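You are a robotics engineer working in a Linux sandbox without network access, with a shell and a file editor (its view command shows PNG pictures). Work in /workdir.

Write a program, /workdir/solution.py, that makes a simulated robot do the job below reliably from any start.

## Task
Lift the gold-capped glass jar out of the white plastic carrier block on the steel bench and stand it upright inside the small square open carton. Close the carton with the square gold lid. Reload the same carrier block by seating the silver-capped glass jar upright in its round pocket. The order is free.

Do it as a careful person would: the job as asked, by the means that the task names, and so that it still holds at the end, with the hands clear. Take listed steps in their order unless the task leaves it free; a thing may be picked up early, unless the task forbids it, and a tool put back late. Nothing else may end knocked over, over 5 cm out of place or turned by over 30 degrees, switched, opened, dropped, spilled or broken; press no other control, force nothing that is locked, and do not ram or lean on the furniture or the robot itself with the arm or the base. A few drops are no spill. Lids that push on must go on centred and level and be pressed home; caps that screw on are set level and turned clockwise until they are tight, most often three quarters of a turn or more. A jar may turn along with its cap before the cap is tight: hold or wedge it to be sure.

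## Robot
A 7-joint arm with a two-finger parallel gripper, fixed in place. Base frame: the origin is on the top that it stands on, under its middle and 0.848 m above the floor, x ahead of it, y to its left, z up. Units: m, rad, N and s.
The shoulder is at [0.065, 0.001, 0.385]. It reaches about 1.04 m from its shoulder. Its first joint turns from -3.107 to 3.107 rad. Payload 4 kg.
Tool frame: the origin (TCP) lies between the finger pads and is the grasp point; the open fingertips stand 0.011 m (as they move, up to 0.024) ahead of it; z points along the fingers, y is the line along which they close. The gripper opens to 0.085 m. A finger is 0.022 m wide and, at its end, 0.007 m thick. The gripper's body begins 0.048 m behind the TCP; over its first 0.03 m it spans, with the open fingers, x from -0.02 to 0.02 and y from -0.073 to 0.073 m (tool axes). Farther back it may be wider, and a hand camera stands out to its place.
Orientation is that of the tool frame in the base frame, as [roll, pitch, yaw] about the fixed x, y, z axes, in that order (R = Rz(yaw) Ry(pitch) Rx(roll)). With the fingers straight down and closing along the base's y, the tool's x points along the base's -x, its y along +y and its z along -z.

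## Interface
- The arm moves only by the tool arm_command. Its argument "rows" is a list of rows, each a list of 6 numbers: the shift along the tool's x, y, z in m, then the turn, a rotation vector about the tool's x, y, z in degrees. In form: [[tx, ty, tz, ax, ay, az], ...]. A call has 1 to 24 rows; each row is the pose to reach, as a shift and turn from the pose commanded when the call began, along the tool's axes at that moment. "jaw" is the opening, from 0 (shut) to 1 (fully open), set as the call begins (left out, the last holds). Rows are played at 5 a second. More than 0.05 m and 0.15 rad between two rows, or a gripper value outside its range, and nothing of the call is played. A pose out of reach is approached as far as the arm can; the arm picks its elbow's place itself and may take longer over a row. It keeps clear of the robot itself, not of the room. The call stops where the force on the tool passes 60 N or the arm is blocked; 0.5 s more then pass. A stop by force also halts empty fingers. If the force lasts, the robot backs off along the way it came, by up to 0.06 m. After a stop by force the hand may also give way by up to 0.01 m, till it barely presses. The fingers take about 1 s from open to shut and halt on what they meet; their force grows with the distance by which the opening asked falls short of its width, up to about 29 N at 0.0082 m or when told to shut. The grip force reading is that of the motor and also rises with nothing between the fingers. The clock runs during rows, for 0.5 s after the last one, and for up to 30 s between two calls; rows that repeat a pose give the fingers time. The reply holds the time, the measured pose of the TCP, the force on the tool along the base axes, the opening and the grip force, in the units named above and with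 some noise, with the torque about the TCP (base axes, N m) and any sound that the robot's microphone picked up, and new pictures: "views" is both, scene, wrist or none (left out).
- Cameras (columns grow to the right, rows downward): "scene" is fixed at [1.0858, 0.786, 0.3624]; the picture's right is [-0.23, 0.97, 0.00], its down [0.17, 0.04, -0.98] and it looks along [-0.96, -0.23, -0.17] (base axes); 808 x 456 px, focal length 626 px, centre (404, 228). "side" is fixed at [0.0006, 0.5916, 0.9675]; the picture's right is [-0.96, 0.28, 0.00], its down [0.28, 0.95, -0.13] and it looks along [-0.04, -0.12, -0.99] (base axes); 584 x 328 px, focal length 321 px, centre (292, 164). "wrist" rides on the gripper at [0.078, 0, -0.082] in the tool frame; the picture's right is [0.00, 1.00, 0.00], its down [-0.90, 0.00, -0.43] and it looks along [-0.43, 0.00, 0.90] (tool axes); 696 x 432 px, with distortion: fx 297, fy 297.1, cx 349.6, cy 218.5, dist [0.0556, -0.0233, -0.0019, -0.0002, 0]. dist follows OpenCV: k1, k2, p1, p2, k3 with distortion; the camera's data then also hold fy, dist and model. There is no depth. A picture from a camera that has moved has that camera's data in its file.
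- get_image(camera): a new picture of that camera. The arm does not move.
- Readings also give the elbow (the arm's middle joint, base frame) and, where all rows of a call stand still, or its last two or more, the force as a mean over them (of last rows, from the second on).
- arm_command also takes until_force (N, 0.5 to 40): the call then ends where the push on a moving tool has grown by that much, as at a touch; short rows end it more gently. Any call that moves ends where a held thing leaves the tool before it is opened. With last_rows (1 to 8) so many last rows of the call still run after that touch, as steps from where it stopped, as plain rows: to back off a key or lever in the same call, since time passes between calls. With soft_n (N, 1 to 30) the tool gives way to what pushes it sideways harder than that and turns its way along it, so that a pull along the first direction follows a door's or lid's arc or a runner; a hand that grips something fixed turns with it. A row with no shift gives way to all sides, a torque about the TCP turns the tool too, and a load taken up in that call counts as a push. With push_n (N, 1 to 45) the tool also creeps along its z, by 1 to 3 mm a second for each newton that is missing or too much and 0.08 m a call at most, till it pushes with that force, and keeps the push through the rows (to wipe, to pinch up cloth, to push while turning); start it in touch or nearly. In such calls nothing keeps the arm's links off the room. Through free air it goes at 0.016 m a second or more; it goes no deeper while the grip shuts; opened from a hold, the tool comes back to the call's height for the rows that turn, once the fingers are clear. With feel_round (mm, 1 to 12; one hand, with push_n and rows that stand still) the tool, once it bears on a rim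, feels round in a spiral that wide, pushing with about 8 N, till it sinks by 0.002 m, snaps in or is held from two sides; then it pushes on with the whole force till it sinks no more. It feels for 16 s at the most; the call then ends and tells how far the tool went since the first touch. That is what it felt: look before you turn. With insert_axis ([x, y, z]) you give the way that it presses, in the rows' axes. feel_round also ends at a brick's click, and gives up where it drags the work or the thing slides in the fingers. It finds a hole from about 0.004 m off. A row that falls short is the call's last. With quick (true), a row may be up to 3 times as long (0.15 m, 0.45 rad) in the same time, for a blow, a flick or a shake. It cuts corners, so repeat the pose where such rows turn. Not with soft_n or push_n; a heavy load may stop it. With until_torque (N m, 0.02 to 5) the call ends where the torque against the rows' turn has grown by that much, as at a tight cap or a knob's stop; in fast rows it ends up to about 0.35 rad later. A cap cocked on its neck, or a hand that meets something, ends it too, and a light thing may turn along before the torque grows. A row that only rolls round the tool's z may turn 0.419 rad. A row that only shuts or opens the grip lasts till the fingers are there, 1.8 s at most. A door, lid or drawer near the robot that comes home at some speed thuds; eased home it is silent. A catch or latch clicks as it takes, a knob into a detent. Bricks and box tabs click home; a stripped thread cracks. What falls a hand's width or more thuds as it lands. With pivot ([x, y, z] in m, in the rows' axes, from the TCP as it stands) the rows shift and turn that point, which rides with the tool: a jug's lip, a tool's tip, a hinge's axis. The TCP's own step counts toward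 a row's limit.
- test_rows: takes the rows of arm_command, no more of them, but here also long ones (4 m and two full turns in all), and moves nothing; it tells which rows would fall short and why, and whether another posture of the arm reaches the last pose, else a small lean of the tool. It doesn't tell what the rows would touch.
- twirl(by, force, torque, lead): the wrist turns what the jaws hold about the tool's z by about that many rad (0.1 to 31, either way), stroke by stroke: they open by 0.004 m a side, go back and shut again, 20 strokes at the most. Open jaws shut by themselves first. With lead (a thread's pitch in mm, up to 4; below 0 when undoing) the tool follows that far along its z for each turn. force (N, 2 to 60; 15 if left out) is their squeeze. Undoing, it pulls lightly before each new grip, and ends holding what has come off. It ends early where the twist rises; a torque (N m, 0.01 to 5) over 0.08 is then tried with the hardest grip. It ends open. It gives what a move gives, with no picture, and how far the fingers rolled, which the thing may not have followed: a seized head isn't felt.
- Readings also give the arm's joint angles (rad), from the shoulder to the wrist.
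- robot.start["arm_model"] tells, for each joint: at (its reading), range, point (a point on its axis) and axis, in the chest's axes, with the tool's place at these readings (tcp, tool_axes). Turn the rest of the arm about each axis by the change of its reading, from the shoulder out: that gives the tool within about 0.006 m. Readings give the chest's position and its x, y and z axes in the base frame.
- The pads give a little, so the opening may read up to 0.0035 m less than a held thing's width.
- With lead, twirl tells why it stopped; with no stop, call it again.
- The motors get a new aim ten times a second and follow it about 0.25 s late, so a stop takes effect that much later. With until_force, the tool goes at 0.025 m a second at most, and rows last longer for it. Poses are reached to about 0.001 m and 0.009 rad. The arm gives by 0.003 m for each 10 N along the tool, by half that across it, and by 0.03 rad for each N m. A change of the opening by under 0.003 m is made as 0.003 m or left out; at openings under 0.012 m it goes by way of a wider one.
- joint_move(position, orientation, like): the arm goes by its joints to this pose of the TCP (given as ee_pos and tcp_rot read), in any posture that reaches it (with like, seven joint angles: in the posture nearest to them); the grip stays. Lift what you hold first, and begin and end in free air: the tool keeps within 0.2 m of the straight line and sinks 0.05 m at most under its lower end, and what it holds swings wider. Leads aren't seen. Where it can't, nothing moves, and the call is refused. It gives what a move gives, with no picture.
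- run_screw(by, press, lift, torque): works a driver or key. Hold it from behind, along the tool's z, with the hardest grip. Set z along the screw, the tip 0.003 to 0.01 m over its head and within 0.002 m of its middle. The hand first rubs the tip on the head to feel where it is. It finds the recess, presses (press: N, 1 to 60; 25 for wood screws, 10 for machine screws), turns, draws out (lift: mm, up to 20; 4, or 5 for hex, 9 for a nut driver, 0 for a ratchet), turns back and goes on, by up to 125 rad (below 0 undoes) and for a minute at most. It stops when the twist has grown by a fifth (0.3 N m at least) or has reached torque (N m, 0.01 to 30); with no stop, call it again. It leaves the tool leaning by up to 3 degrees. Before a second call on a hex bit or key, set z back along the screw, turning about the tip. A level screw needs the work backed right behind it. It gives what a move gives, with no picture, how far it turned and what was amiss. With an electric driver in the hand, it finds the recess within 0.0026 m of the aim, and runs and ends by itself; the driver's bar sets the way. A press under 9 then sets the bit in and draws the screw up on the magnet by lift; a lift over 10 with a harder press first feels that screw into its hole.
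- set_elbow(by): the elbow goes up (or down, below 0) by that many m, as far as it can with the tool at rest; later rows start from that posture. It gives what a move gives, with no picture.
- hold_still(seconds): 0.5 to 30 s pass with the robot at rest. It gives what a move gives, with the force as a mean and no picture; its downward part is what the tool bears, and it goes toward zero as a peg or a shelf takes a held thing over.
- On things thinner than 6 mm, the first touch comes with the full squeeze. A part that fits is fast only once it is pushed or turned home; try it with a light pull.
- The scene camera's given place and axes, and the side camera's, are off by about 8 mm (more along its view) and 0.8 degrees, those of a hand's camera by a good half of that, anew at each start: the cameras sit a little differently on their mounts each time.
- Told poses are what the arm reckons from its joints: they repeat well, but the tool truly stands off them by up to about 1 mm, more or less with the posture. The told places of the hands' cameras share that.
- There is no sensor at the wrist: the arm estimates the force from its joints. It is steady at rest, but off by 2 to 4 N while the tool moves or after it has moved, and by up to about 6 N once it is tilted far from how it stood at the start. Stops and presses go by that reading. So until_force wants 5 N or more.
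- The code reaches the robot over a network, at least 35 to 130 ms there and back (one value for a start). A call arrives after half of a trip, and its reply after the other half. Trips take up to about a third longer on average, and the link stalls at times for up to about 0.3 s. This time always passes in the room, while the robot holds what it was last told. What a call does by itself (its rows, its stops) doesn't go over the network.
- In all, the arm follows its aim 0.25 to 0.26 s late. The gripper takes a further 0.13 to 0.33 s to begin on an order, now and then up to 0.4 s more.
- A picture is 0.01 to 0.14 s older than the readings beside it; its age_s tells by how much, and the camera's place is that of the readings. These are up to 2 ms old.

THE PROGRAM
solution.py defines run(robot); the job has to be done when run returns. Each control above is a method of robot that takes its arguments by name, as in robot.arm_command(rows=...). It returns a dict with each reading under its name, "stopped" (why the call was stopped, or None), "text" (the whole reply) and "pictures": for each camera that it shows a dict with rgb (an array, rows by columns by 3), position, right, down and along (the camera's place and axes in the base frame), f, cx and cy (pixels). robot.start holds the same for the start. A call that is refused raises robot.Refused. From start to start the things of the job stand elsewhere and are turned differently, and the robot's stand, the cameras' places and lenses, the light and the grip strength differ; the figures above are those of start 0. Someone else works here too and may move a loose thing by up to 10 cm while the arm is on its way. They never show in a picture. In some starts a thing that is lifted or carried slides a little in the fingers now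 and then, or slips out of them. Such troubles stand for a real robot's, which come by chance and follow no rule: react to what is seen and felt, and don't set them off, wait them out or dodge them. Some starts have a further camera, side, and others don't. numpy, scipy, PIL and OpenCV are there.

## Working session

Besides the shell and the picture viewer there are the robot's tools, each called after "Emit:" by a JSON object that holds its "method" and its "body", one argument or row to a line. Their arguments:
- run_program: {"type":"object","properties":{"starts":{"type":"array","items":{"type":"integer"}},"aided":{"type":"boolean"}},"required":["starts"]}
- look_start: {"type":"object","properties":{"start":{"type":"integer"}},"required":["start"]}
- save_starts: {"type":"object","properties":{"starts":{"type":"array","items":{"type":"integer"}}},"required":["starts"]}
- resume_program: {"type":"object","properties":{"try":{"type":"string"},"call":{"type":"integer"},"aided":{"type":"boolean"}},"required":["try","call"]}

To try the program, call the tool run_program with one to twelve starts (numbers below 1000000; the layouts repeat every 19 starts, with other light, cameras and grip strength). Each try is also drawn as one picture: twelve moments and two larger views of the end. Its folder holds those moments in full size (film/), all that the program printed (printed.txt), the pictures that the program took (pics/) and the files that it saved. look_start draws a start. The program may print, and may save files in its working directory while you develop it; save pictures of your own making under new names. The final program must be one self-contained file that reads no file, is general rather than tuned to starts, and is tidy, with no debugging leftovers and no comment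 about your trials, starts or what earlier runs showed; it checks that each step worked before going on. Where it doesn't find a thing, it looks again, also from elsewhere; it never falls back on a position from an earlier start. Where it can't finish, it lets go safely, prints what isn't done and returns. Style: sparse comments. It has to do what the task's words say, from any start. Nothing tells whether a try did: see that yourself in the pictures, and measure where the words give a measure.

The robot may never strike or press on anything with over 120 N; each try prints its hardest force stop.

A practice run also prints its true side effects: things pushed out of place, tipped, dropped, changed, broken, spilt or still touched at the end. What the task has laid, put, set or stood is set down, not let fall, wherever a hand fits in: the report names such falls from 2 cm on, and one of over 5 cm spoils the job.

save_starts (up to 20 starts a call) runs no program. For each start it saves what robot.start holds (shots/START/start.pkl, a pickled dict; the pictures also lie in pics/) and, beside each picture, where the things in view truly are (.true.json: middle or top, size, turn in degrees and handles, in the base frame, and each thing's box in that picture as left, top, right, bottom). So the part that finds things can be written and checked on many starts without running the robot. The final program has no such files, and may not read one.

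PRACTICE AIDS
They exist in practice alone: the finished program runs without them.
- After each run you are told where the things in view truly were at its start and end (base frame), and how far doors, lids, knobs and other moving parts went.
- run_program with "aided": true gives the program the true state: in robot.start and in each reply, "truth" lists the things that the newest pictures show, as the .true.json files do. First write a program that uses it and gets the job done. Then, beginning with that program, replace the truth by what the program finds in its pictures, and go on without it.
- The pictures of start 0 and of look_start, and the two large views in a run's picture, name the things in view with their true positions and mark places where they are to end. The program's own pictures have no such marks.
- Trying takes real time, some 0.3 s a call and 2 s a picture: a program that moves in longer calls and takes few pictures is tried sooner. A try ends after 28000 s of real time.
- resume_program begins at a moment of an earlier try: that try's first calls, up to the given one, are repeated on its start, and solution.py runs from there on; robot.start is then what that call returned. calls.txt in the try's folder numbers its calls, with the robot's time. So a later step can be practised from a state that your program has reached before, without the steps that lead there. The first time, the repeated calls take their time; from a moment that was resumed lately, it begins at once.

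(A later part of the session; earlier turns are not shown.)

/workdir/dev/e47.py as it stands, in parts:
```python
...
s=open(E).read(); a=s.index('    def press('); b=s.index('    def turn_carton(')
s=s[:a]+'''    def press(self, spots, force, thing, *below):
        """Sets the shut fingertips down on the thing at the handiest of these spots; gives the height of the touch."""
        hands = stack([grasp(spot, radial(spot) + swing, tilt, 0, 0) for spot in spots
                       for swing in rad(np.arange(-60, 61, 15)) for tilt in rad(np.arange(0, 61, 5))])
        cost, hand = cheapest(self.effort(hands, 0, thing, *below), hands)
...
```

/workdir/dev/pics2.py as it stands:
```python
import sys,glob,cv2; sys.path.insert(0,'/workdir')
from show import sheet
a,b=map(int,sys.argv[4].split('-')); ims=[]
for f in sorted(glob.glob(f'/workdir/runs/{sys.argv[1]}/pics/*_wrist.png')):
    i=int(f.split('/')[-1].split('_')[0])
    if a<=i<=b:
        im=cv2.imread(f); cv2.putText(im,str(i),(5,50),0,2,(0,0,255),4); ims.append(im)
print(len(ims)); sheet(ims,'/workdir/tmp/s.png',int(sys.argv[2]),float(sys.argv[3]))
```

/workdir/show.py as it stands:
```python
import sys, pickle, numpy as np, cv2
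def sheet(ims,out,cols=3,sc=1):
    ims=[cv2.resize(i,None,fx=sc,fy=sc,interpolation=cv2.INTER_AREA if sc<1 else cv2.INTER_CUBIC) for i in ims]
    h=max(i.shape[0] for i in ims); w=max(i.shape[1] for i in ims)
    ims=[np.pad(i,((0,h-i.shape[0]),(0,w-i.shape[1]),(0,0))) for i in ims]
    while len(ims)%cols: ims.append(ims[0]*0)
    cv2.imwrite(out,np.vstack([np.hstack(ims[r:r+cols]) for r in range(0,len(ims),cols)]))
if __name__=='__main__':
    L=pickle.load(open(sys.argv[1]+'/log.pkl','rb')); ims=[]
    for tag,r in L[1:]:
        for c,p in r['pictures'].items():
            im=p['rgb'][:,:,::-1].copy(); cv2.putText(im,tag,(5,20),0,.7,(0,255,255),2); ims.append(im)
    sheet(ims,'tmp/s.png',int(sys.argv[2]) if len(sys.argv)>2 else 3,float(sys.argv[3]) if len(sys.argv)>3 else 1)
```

View /workdir/tmp/s.png

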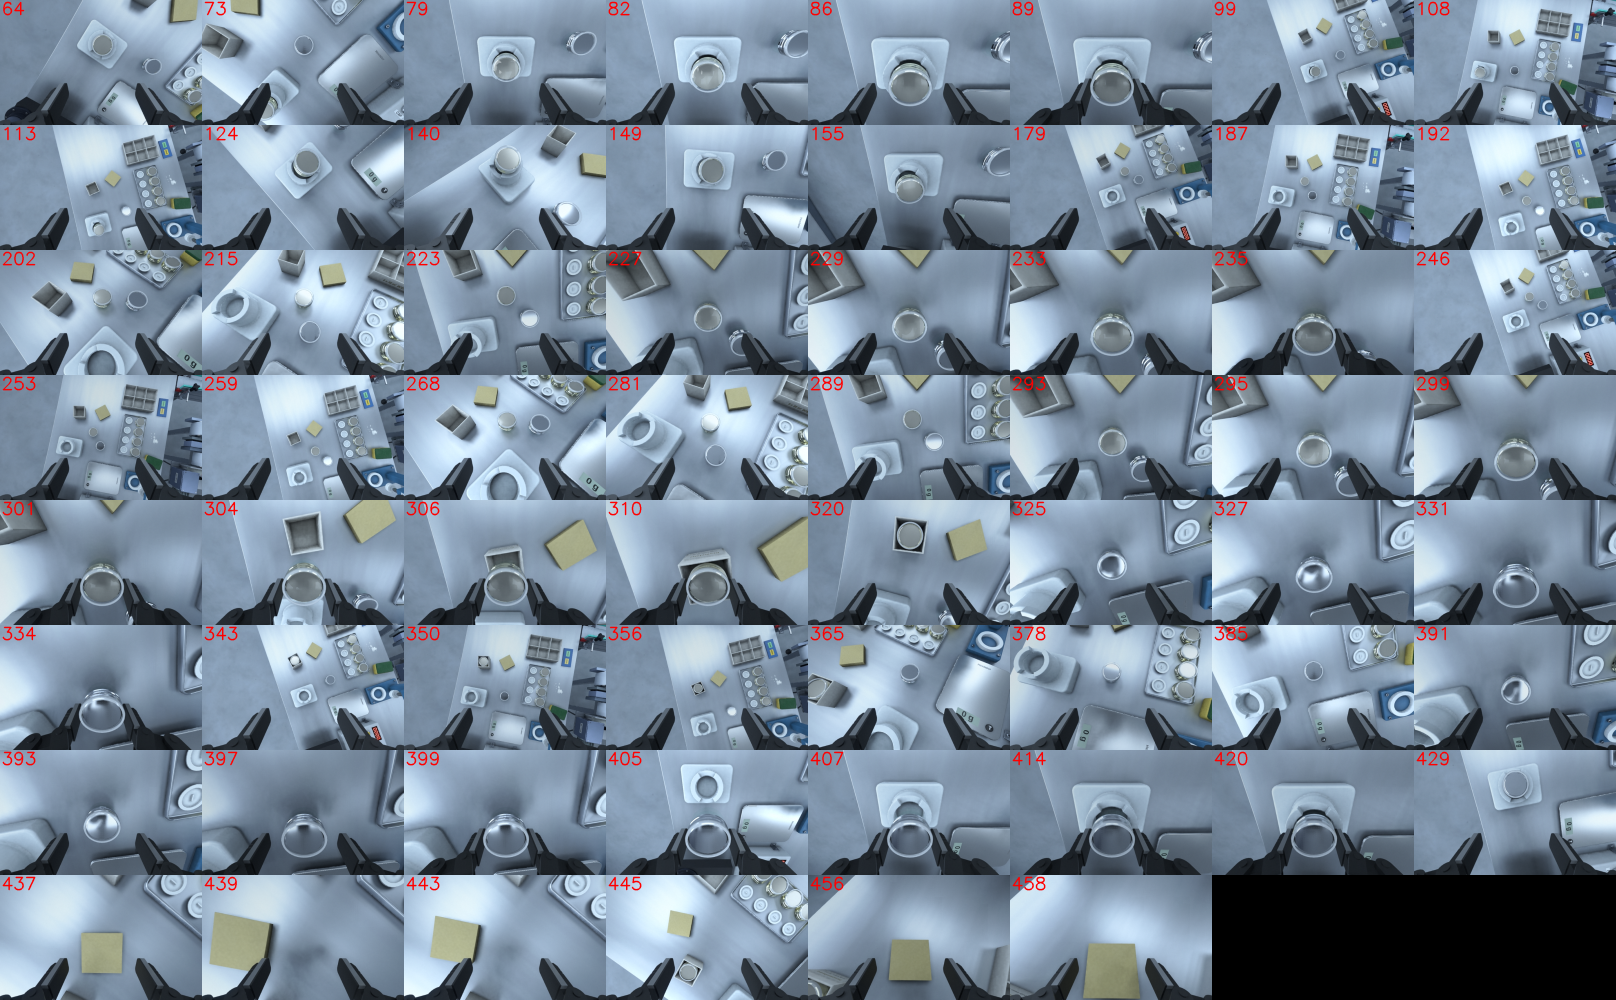

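Emit:
{"method": "run_program", "body": {
  "starts": [6013,6014,6015,6016,6017,6018]
}}

```text
start 6013: the program ran to its end; ended at 274 s after 177 calls; force stops 0; side effects: none; picture: runs/068_start6013/film.png
truly, at the start (base frame, m): gold-capped cream jar middle [0.025, 0.5, 0.083], turned -90.0 degrees; gift box top [0.059, 0.755, 0.003], turned -139.0 degrees; carton lid middle [0.198, 0.747, 0.008], turned 145.0 degrees; jar carton middle [0.059, 0.755, 0.027], turned -139.0 degrees; silver-capped cream jar middle [0.21, 0.54, 0.021], turned -90.0 degrees; puck top [0.025, 0.5, 0.062], turned -90.0 degrees; jar cap middle [0.025, 0.5, 0.1], turned -90.0 degrees; jar puck middle [0.025, 0.5, 0.044], turned -90.0 degrees; jar cap middle [0.21, 0.54, 0.038], turned -90.0 degrees; press lever middle [0.455, 0.322, 0.302], turned to -0.0 degrees (shut 0.0, open 90.0); check scale tare button middle [0.179, 0.29, 0.019], slid to -0.0 (shut 0.0, open 0.002); check scale middle [0.265, 0.345, 0.009], turned -90.0 degrees; press ram middle [0.46, 0.36, 0.185], slid to -0.0 (shut 0.0, open 0.056); outfeed start button middle [0.205, 0.18, 0.068], slid to -0.0 (shut 0.0, open 0.003); capper button middle [0.29, 0.185, 0.068], slid to -0.0 (shut 0.0, open 0.003)
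truly, at the end (base frame, m): gift box top [0.058, 0.755, 0.003], turned -139.0 degrees; carton lid middle [0.058, 0.756, 0.05], turned -139.0 degrees; jar carton middle [0.058, 0.755, 0.027], turned -139.0 degrees; silver-capped cream jar middle [0.027, 0.499, 0.083], turned -70.0 degrees; puck top [0.027, 0.499, 0.062], turned -90.0 degrees; jar cap middle [0.057, 0.754, 0.042], turned -89.0 degrees; jar cap middle [0.027, 0.499, 0.1], turned -70.0 degrees; jar puck middle [0.027, 0.499, 0.044], turned -90.0 degrees; inner plug middle [0.364, 0.736, 0.007], turned -90.0 degrees; inner plug middle [0.364, 0.672, 0.007], turned -90.0 degrees; inner plug middle [0.364, 0.607, 0.007], turned -90.0 degrees; packing drawer middle [0.052, 0.52, -0.11], slid to 0.0 (shut 0.0, open 0.34); closure tray middle [0.4, 0.64, 0.006], turned -90.0 degrees; packing tray middle [0.4, 0.885, 0.015], turned 0.0 degrees; jar cap middle [0.435, 0.736, 0.015], turned -90.0 degrees; inner plug middle [0.364, 0.543, 0.007], turned -90.0 degrees
truly, parts that move: press lever turns from 0 (shut) to 90 (open) degrees: -0 at the start, -0 to -0 on the way, -0 at the end; check scale tare button slides from 0 (shut) to 2 (open) mm: -0 at the start, -0 to -0 on the way, -0 at the end; press ram slides from 0 (shut) to 56 (open) mm: -0 at the start, -0 to -0 on the way, -0 at the end; outfeed start button slides from 0 (shut) to 3 (open) mm: -0 at the start, -0 to -0 on the way, -0 at the end; capper button slides from 0 (shut) to 3 (open) mm: -0 at the start, -0 to -0 on the way, -0 at the end; packing drawer slides from 0 (shut) to 340 (open) mm: 0 at the start, 0 to 0 on the way, 0 at the end; outfeed stop button slides from 0 (shut) to 3 (open) mm: -0 at the start, -0 to -0 on the way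, -0 at the end

start 6014: the program ran to its end; ended at 501 s after 297 calls; force stops 0; side effects: none; picture: runs/068_start6014/film.png
truly, at the start (base frame, m): gift box top [-0.008, 0.623, 0.003], turned -79.0 degrees; carton lid middle [0.21, 0.643, 0.008], turned -173.0 degrees; jar carton middle [-0.008, 0.623, 0.027], turned -79.0 degrees; silver-capped cream jar middle [0.21, 0.54, 0.021], turned -90.0 degrees; puck top [0.025, 0.5, 0.062], turned -90.0 degrees; jar cap middle [0.025, 0.5, 0.1], turned -90.0 degrees; jar cap middle [0.21, 0.54, 0.038], turned -90.0 degrees; jar puck middle [0.025, 0.5, 0.044], turned -90.0 degrees; check scale tare button middle [0.179, 0.29, 0.019], slid to -0.0 (shut 0.0, open 0.002); check scale middle [0.265, 0.345, 0.009], turned -90.0 degrees; press lever middle [0.455, 0.322, 0.302], turned to -0.0 degrees (shut 0.0, open 90.0); press ram middle [0.46, 0.36, 0.185], slid to -0.0 (shut 0.0, open 0.056); outfeed start button middle [0.205, 0.18, 0.068], slid to -0.0 (shut 0.0, open 0.003); inner plug middle [0.364, 0.543, 0.007], turned -90.0 degrees; inner plug middle [0.364, 0.607, 0.007], turned -90.0 degrees; capper button middle [0.29, 0.185, 0.068], slid to -0.0 (shut 0.0, open 0.003)
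truly, at the end (base frame, m): gift box top [-0.008, 0.623, 0.003], turned -79.0 degrees; carton lid middle [-0.009, 0.624, 0.05], turned -169.0 degrees; jar carton middle [-0.008, 0.623, 0.027], turned -79.0 degrees; silver-capped cream jar middle [0.025, 0.5, 0.083], turned 47.0 degrees; puck top [0.025, 0.5, 0.062], turned -90.0 degrees; jar cap middle [0.025, 0.5, 0.1], turned 47.0 degrees; jar cap middle [-0.008, 0.623, 0.042], turned -79.0 degrees; jar puck middle [0.025, 0.5, 0.044], turned -90.0 degrees; packing drawer middle [0.052, 0.52, -0.11], slid to 0.0 (shut 0.0, open 0.34); inner plug middle [0.364, 0.607, 0.007], turned -90.0 degrees; check scale tare button middle [0.179, 0.29, 0.019], slid to -0.0 (shut 0.0, open 0.002); inner plug middle [0.364, 0.672, 0.007], turned -90.0 degrees
truly, parts that move: check scale tare button slides from 0 (shut) to 2 (open) mm: -0 at the start, -0 to -0 on the way, -0 at the end; press lever turns from 0 (shut) to 90 (open) degrees: -0 at the start, -0 to -0 on the way, -0 at the end; press ram slides from 0 (shut) to 56 (open) mm: -0 at the start, -0 to -0 on the way, -0 at the end; outfeed start button slides from 0 (shut) to 3 (open) mm: -0 at the start, -0 to -0 on the way, -0 at the end; capper button slides from 0 (shut) to 3 (open) mm: -0 at the start, -0 to -0 on the way, -0 at the end; packing drawer slides from 0 (shut) to 340 (open) mm: 0 at the start, 0 to 0 on the way, 0 at the end

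start 6015: the program ran to its end; ended at 257 s after 165 calls; force stops 0; side effects: none; picture: runs/068_start6015/film.png
truly, at the start (base frame, m): gold-capped cream jar middle [0.025, 0.5, 0.083], turned -90.0 degrees; gift box top [0.09, 0.765, 0.003], turned 16.0 degrees; carton lid middle [0.249, 0.698, 0.008], turned 18.0 degrees; jar carton middle [0.09, 0.765, 0.027], turned 16.0 degrees; silver-capped cream jar middle [0.21, 0.54, 0.021], turned -90.0 degrees; puck top [0.025, 0.5, 0.062], turned -90.0 degrees; jar cap middle [0.025, 0.5, 0.1], turned -90.0 degrees; jar puck middle [0.025, 0.5, 0.044], turned -90.0 degrees
truly, at the end (base frame, m): gift box top [0.089, 0.765, 0.003], turned 15.0 degrees; carton lid middle [0.088, 0.764, 0.05], turned 15.0 degrees; jar carton middle [0.089, 0.765, 0.027], turned 15.0 degrees; silver-capped cream jar middle [0.025, 0.5, 0.083], turned -70.0 degrees; puck top [0.025, 0.5, 0.062], turned -90.0 degrees; jar cap middle [0.087, 0.764, 0.042], turned -95.0 degrees; jar cap middle [0.025, 0.5, 0.1], turned -70.0 degrees; jar puck middle [0.025, 0.5, 0.044], turned -90.0 degrees; inner plug middle [0.364, 0.736, 0.007], turned -90.0 degrees; inner plug middle [0.364, 0.672, 0.007], turned -90.0 degrees; inner plug middle [0.364, 0.607, 0.007], turned -90.0 degrees; packing tray middle [0.4, 0.885, 0.015], turned 0.0 degrees; closure tray middle [0.4, 0.64, 0.006], turned -90.0 degrees; jar cap middle [0.435, 0.736, 0.015], turned -90.0 degrees; inner plug middle [0.364, 0.543, 0.007], turned -90.0 degrees; jar cap middle [0.435, 0.672, 0.015], turned -90.0 degrees
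truly, parts that move: press lever turns from 0 (shut) to 90 (open) degrees: -0 at the start, -0 to -0 on the way, -0 at the end; press ram slides from 0 (shut) to 56 (open) mm: -0 at the start, -0 to -0 on the way, -0 at the end; packing drawer slides from 0 (shut) to 340 (open) mm: 0 at the start, 0 to 0 on the way, 0 at the end; check scale tare button slides from 0 (shut) to 2 (open) mm: -0 at the start, -0 to -0 on the way, -0 at the end; outfeed start button slides from 0 (shut) to 3 (open) mm: -0 at the start, -0 to -0 on the way, -0 at the end; capper button slides from 0 (shut) to 3 (open) mm: -0 at the start, -0 to -0 on the way, -0 at the end; outfeed stop button slides from 0 (shut) to 3 (open) mm: -0 at the start, -0 to -0 on the way, -0 at the end

start 6016: the program ran to its end; ended at 497 s after 296 calls; force stops 0; side effects: none; picture: runs/068_start6016/film.png
truly, at the start (base frame, m): gold-capped cream jar middle [0.025, 0.55, 0.083], turned -90.0 degrees; gift box top [0.089, 0.817, 0.003], turned -70.0 degrees; carton lid middle [0.233, 0.762, 0.008], turned 136.0 degrees; jar carton middle [0.089, 0.817, 0.027], turned -70.0 degrees; silver-capped cream jar middle [0.21, 0.59, 0.021], turned -90.0 degrees; puck top [0.025, 0.55, 0.062], turned -90.0 degrees; jar cap middle [0.025, 0.55, 0.1], turned -90.0 degrees; jar puck middle [0.025, 0.55, 0.044], turned -90.0 degrees; jar cap middle [0.21, 0.59, 0.038], turned -90.0 degrees; check scale tare button middle [0.179, 0.34, 0.019], slid to -0.0 (shut 0.0, open 0.002); check scale middle [0.265, 0.395, 0.009], turned -90.0 degrees; outfeed start button middle [0.205, 0.23, 0.068], slid to -0.0 (shut 0.0, open 0.003); press lever middle [0.455, 0.372, 0.302], turned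 to -0.0 degrees (shut 0.0, open 90.0); capper button middle [0.29, 0.235, 0.068], slid to -0.0 (shut 0.0, open 0.003); press ram middle [0.46, 0.41, 0.185], slid to -0.0 (shut 0.0, open 0.056); outfeed stop button middle [0.205, 0.17, 0.068], slid to -0.0 (shut 0.0, open 0.003)
truly, at the end (base frame, m): gift box top [0.089, 0.818, 0.003], turned -70.0 degrees; carton lid middle [0.089, 0.819, 0.05], turned -160.0 degrees; jar carton middle [0.089, 0.818, 0.027], turned -70.0 degrees; puck top [0.025, 0.549, 0.062], turned -90.0 degrees; jar cap middle [0.089, 0.821, 0.042], turned -89.0 degrees; jar cap middle [0.025, 0.55, 0.1], turned -80.0 degrees; jar puck middle [0.025, 0.549, 0.044], turned -90.0 degrees; inner plug middle [0.364, 0.786, 0.007], turned -90.0 degrees; inner plug middle [0.364, 0.722, 0.007], turned -90.0 degrees; inner plug middle [0.364, 0.657, 0.007], turned -90.0 degrees; packing tray middle [0.4, 0.935, 0.015], turned 0.0 degrees; closure tray middle [0.4, 0.69, 0.006], turned -90.0 degrees; jar cap middle [0.435, 0.786, 0.015], turned -90.0 degrees; jar cap middle [0.435, 0.722, 0.015], turned -90.0 degrees; inner plug middle [0.364, 0.593, 0.007], turned -90.0 degrees; packing drawer middle [0.052, 0.57, -0.11], slid to 0.0 (shut 0.0, open 0.34)
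truly, parts that move: check scale tare button slides from 0 (shut) to 2 (open) mm: -0 at the start, -0 to -0 on the way, -0 at the end; outfeed start button slides from 0 (shut) to 3 (open) mm: -0 at the start, -0 to -0 on the way, -0 at the end; press lever turns from 0 (shut) to 90 (open) degrees: -0 at the start, -0 to -0 on the way, -0 at the end; capper button slides from 0 (shut) to 3 (open) mm: -0 at the start, -0 to -0 on the way, -0 at the end; press ram slides from 0 (shut) to 56 (open) mm: -0 at the start, -0 to -0 on the way, -0 at the end; outfeed stop button slides from 0 (shut) to 3 (open) mm: -0 at the start, -0 to -0 on the way, -0 at the end; packing drawer slides from 0 (shut) to 340 (open) mm: 0 at the start, 0 to 0 on the way, 0 at the end; counter reset button slides from 0 (shut) to 3 (open) mm: -0 at the start, -0 to -0 on the way, -0 at the end

start 6017: the program ran to its end; ended at 273 s after 174 calls; force stops 0; side effects: none; picture: runs/068_start6017/film.png
truly, at the start (base frame, m): gift box top [0.032, 0.687, 0.003], turned -20.0 degrees; carton lid middle [0.247, 0.687, 0.008], turned -1.0 degrees; jar carton middle [0.032, 0.687, 0.027], turned -20.0 degrees; silver-capped cream jar middle [0.21, 0.54, 0.021], turned -90.0 degrees; puck top [0.025, 0.5, 0.062], turned -90.0 degrees; press lever middle [0.455, 0.322, 0.302], turned to -0.0 degrees (shut 0.0, open 90.0); press ram middle [0.46, 0.36, 0.185], slid to -0.0 (shut 0.0, open 0.056); jar cap middle [0.21, 0.54, 0.038], turned -90.0 degrees; check scale middle [0.265, 0.345, 0.009], turned -90.0 degrees; inner plug middle [0.364, 0.543, 0.007], turned -90.0 degrees; jar cap middle [0.435, 0.543, 0.015], turned -90.0 degrees; inner plug middle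 [0.364, 0.607, 0.007], turned -90.0 degrees; capper button middle [0.29, 0.185, 0.068], slid to -0.0 (shut 0.0, open 0.003); check scale tare button middle [0.179, 0.29, 0.019], slid to -0.0 (shut 0.0, open 0.002); jar cap middle [0.435, 0.607, 0.015], turned -90.0 degrees; jar cap middle [0.025, 0.5, 0.1], turned -90.0 degrees
truly, at the end (base frame, m): gift box top [0.032, 0.687, 0.003], turned -20.0 degrees; carton lid middle [0.032, 0.688, 0.05], turned -20.0 degrees; jar carton middle [0.032, 0.687, 0.027], turned -20.0 degrees; silver-capped cream jar middle [0.024, 0.5, 0.083], turned -70.0 degrees; puck top [0.024, 0.5, 0.062], turned -90.0 degrees; jar cap middle [0.031, 0.687, 0.042], turned -90.0 degrees; jar cap middle [0.024, 0.5, 0.1], turned -70.0 degrees; jar puck middle [0.024, 0.5, 0.044], turned -90.0 degrees; packing drawer middle [0.052, 0.52, -0.11], slid to 0.0 (shut 0.0, open 0.34); inner plug middle [0.364, 0.672, 0.007], turned -90.0 degrees; inner plug middle [0.364, 0.736, 0.007], turned -90.0 degrees; inner plug middle [0.364, 0.607, 0.007], turned -90.0 degrees; inner plug middle [0.364, 0.543, 0.007], turned -90.0 degrees; closure tray middle [0.4, 0.64, 0.006], turned -90.0 degrees
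truly, parts that move: press lever turns from 0 (shut) to 90 (open) degrees: -0 at the start, -0 to -0 on the way, -0 at the end; press ram slides from 0 (shut) to 56 (open) mm: -0 at the start, -0 to -0 on the way, -0 at the end; capper button slides from 0 (shut) to 3 (open) mm: -0 at the start, -0 to -0 on the way, -0 at the end; check scale tare button slides from 0 (shut) to 2 (open) mm: -0 at the start, -0 to -0 on the way, -0 at the end; packing drawer slides from 0 (shut) to 340 (open) mm: 0 at the start, 0 to 0 on the way, 0 at the end; outfeed start button slides from 0 (shut) to 3 (open) mm: -0 at the start, -0 to -0 on the way, -0 at the end; outfeed stop button slides from 0 (shut) to 3 (open) mm: -0 at the start, -0 to -0 on the way, -0 at the end; counter reset button slides from 0 (shut) to 3 (open) mm: -0 at the start, -0 to -0 on the way, -0 at the end

start 6018: the program ran to its end; ended at 671 s after 378 calls; force stops 0; side effects: none; picture: runs/068_start6018/film.png
truly, at the start (base frame, m): gold-capped cream jar middle [0.025, 0.5, 0.083], turned -90.0 degrees; gift box top [0.101, 0.82, 0.003], turned 83.0 degrees; carton lid middle [0.139, 0.692, 0.008], turned -150.0 degrees; jar carton middle [0.101, 0.82, 0.027], turned 83.0 degrees; silver-capped cream jar middle [0.21, 0.54, 0.021], turned -90.0 degrees; puck top [0.025, 0.5, 0.062], turned -90.0 degrees; jar cap middle [0.025, 0.5, 0.1], turned -90.0 degrees; jar puck middle [0.025, 0.5, 0.044], turned -90.0 degrees; jar cap middle [0.21, 0.54, 0.038], turned -90.0 degrees; check scale tare button middle [0.179, 0.29, 0.019], slid to -0.0 (shut 0.0, open 0.002); check scale middle [0.265, 0.345, 0.009], turned -90.0 degrees; outfeed start button middle [0.205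, 0.18, 0.068], slid to -0.0 (shut 0.0, open 0.003); packing drawer middle [0.052, 0.52, -0.11], slid to 0.0 (shut 0.0, open 0.34); press lever middle [0.455, 0.322, 0.302], turned to -0.0 degrees (shut 0.0, open 90.0)
truly, at the end (base frame, m): gift box top [0.101, 0.821, 0.003], turned 83.0 degrees; carton lid middle [0.1, 0.822, 0.05], turned 173.0 degrees; jar carton middle [0.101, 0.821, 0.027], turned 83.0 degrees; puck top [0.025, 0.5, 0.062], turned -90.0 degrees; jar cap middle [0.099, 0.822, 0.042], turned -97.0 degrees; jar cap middle [0.025, 0.5, 0.1], turned -14.0 degrees; inner plug middle [0.364, 0.736, 0.007], turned -90.0 degrees; inner plug middle [0.364, 0.672, 0.007], turned -90.0 degrees; packing tray middle [0.4, 0.885, 0.015], turned 0.0 degrees; jar puck middle [0.025, 0.5, 0.044], turned -90.0 degrees; inner plug middle [0.364, 0.607, 0.007], turned -90.0 degrees; jar cap middle [0.435, 0.736, 0.015], turned -90.0 degrees; closure tray middle [0.4, 0.64, 0.006], turned -90.0 degrees; jar cap middle [0.435, 0.672, 0.015], turned -90.0 degrees; clamp wing nut middle [0.274, 1.222, 0.175], turned to 0.0 degrees (shut 0.0, open 180.0)
truly, parts that move: check scale tare button slides from 0 (shut) to 2 (open) mm: -0 at the start, -0 to -0 on the way, -0 at the end; outfeed start button slides from 0 (shut) to 3 (open) mm: -0 at the start, -0 to -0 on the way, -0 at the end; packing drawer slides from 0 (shut) to 340 (open) mm: 0 at the start, 0 to 0 on the way, 0 at the end; press lever turns from 0 (shut) to 90 (open) degrees: -0 at the start, -0 to -0 on the way, -0 at the end; press ram slides from 0 (shut) to 56 (open) mm: -0 at the start, -0 to -0 on the way, -0 at the end; capper button slides from 0 (shut) to 3 (open) mm: -0 at the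 start, -0 to -0 on the way, -0 at the end; outfeed stop button slides from 0 (shut) to 3 (open) mm: -0 at the start, -0 to -0 on the way, -0 at the end; counter reset button slides from 0 (shut) to 3 (open) mm: -0 at the start, -0 to -0 on the way, -0 at the end
```

```bash
cd /workdir && for d in runs/068_*; do echo $d $(wc -c < $d/printed.txt); done; python3 dev/pics2.py 068_start6014 8 0.27 60-460; cp tmp/s.png tmp/s14.png; python3 dev/pics2.py 068_start6016 8 0.27 60-460; cp tmp/s.png tmp/s16.png; python3 dev/pics2.py 068_start6018 8 0.27 60-460; cp tmp/s.png tmp/s18.png
```

```text
runs/068_start6013 0
runs/068_start6014 0
runs/068_start6015 0
runs/068_start6016 0
runs/068_start6017 0
runs/068_start6018 0
44
45
51
```

View /workdir/tmp/s14.png

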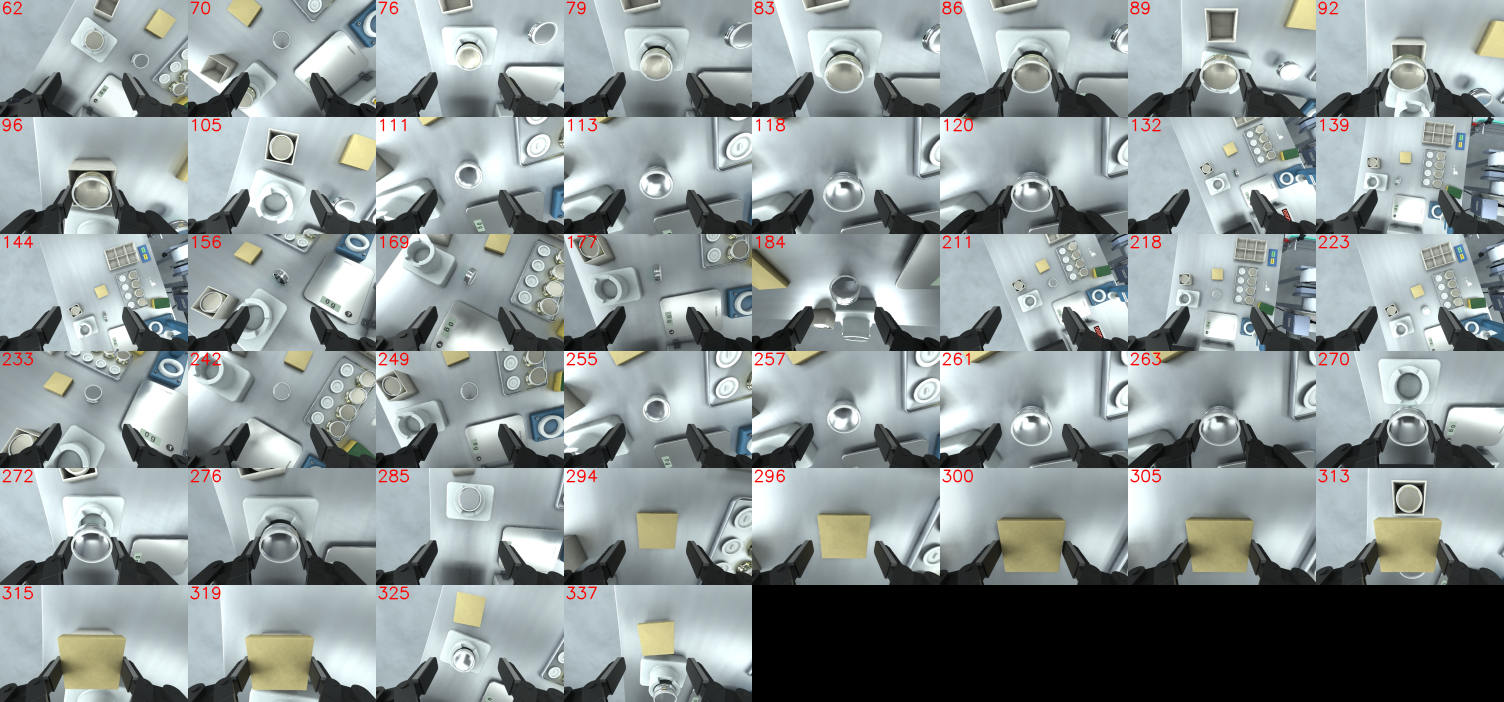

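View /workdir/tmp/s16.png

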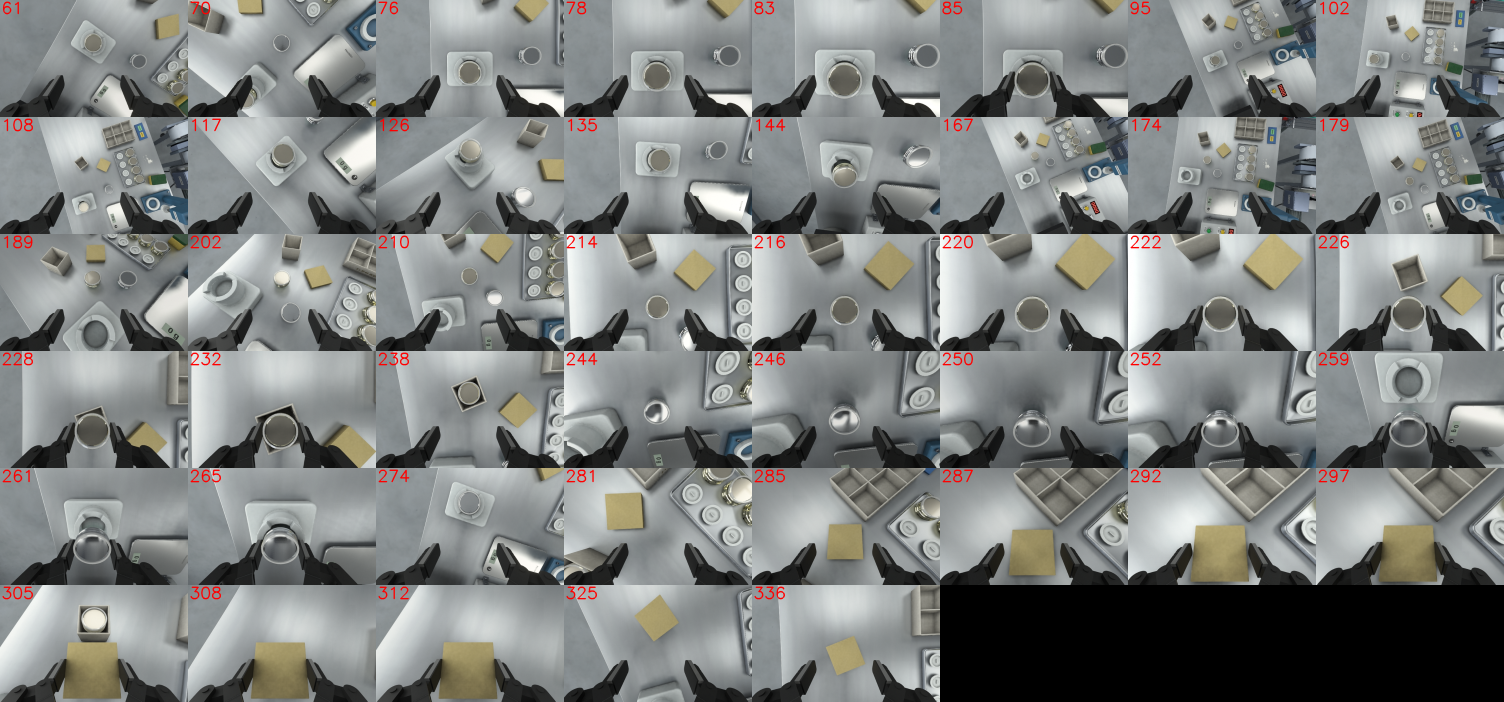

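View /workdir/tmp/s18.png

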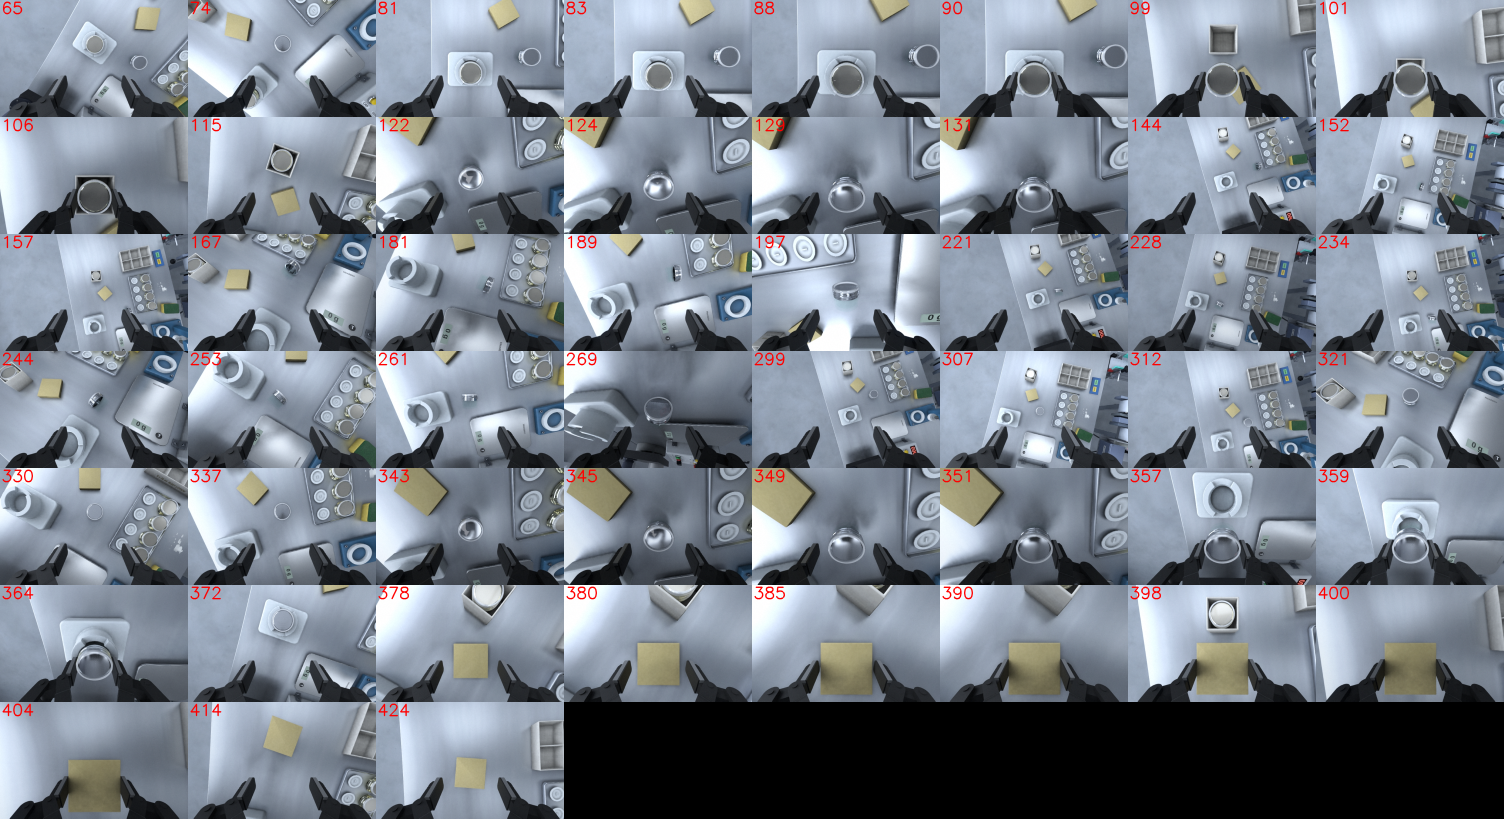

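```bash
cd /workdir && python3 dev/pics2.py 067_start6008 8 0.2 30-125; cp tmp/s.png tmp/a.png; python3 dev/pics2.py 067_start6012 8 0.2 115-200; cp tmp/s.png tmp/b.png; python3 -c "
import cv2,numpy as np
a,b=cv2.imread('tmp/a.png'),cv2.imread('tmp/b.png'); w=max(a.shape[1],b.shape[1])
p=lambda x:np.pad(x,((0,8),(0,w-x.shape[1]),(0,0)))
cv2.imwrite('tmp/s.png',np.vstack([p(a),p(b)]))"; cmp solution.py final_v2.py && echo same
```

```text
16
15
same
```

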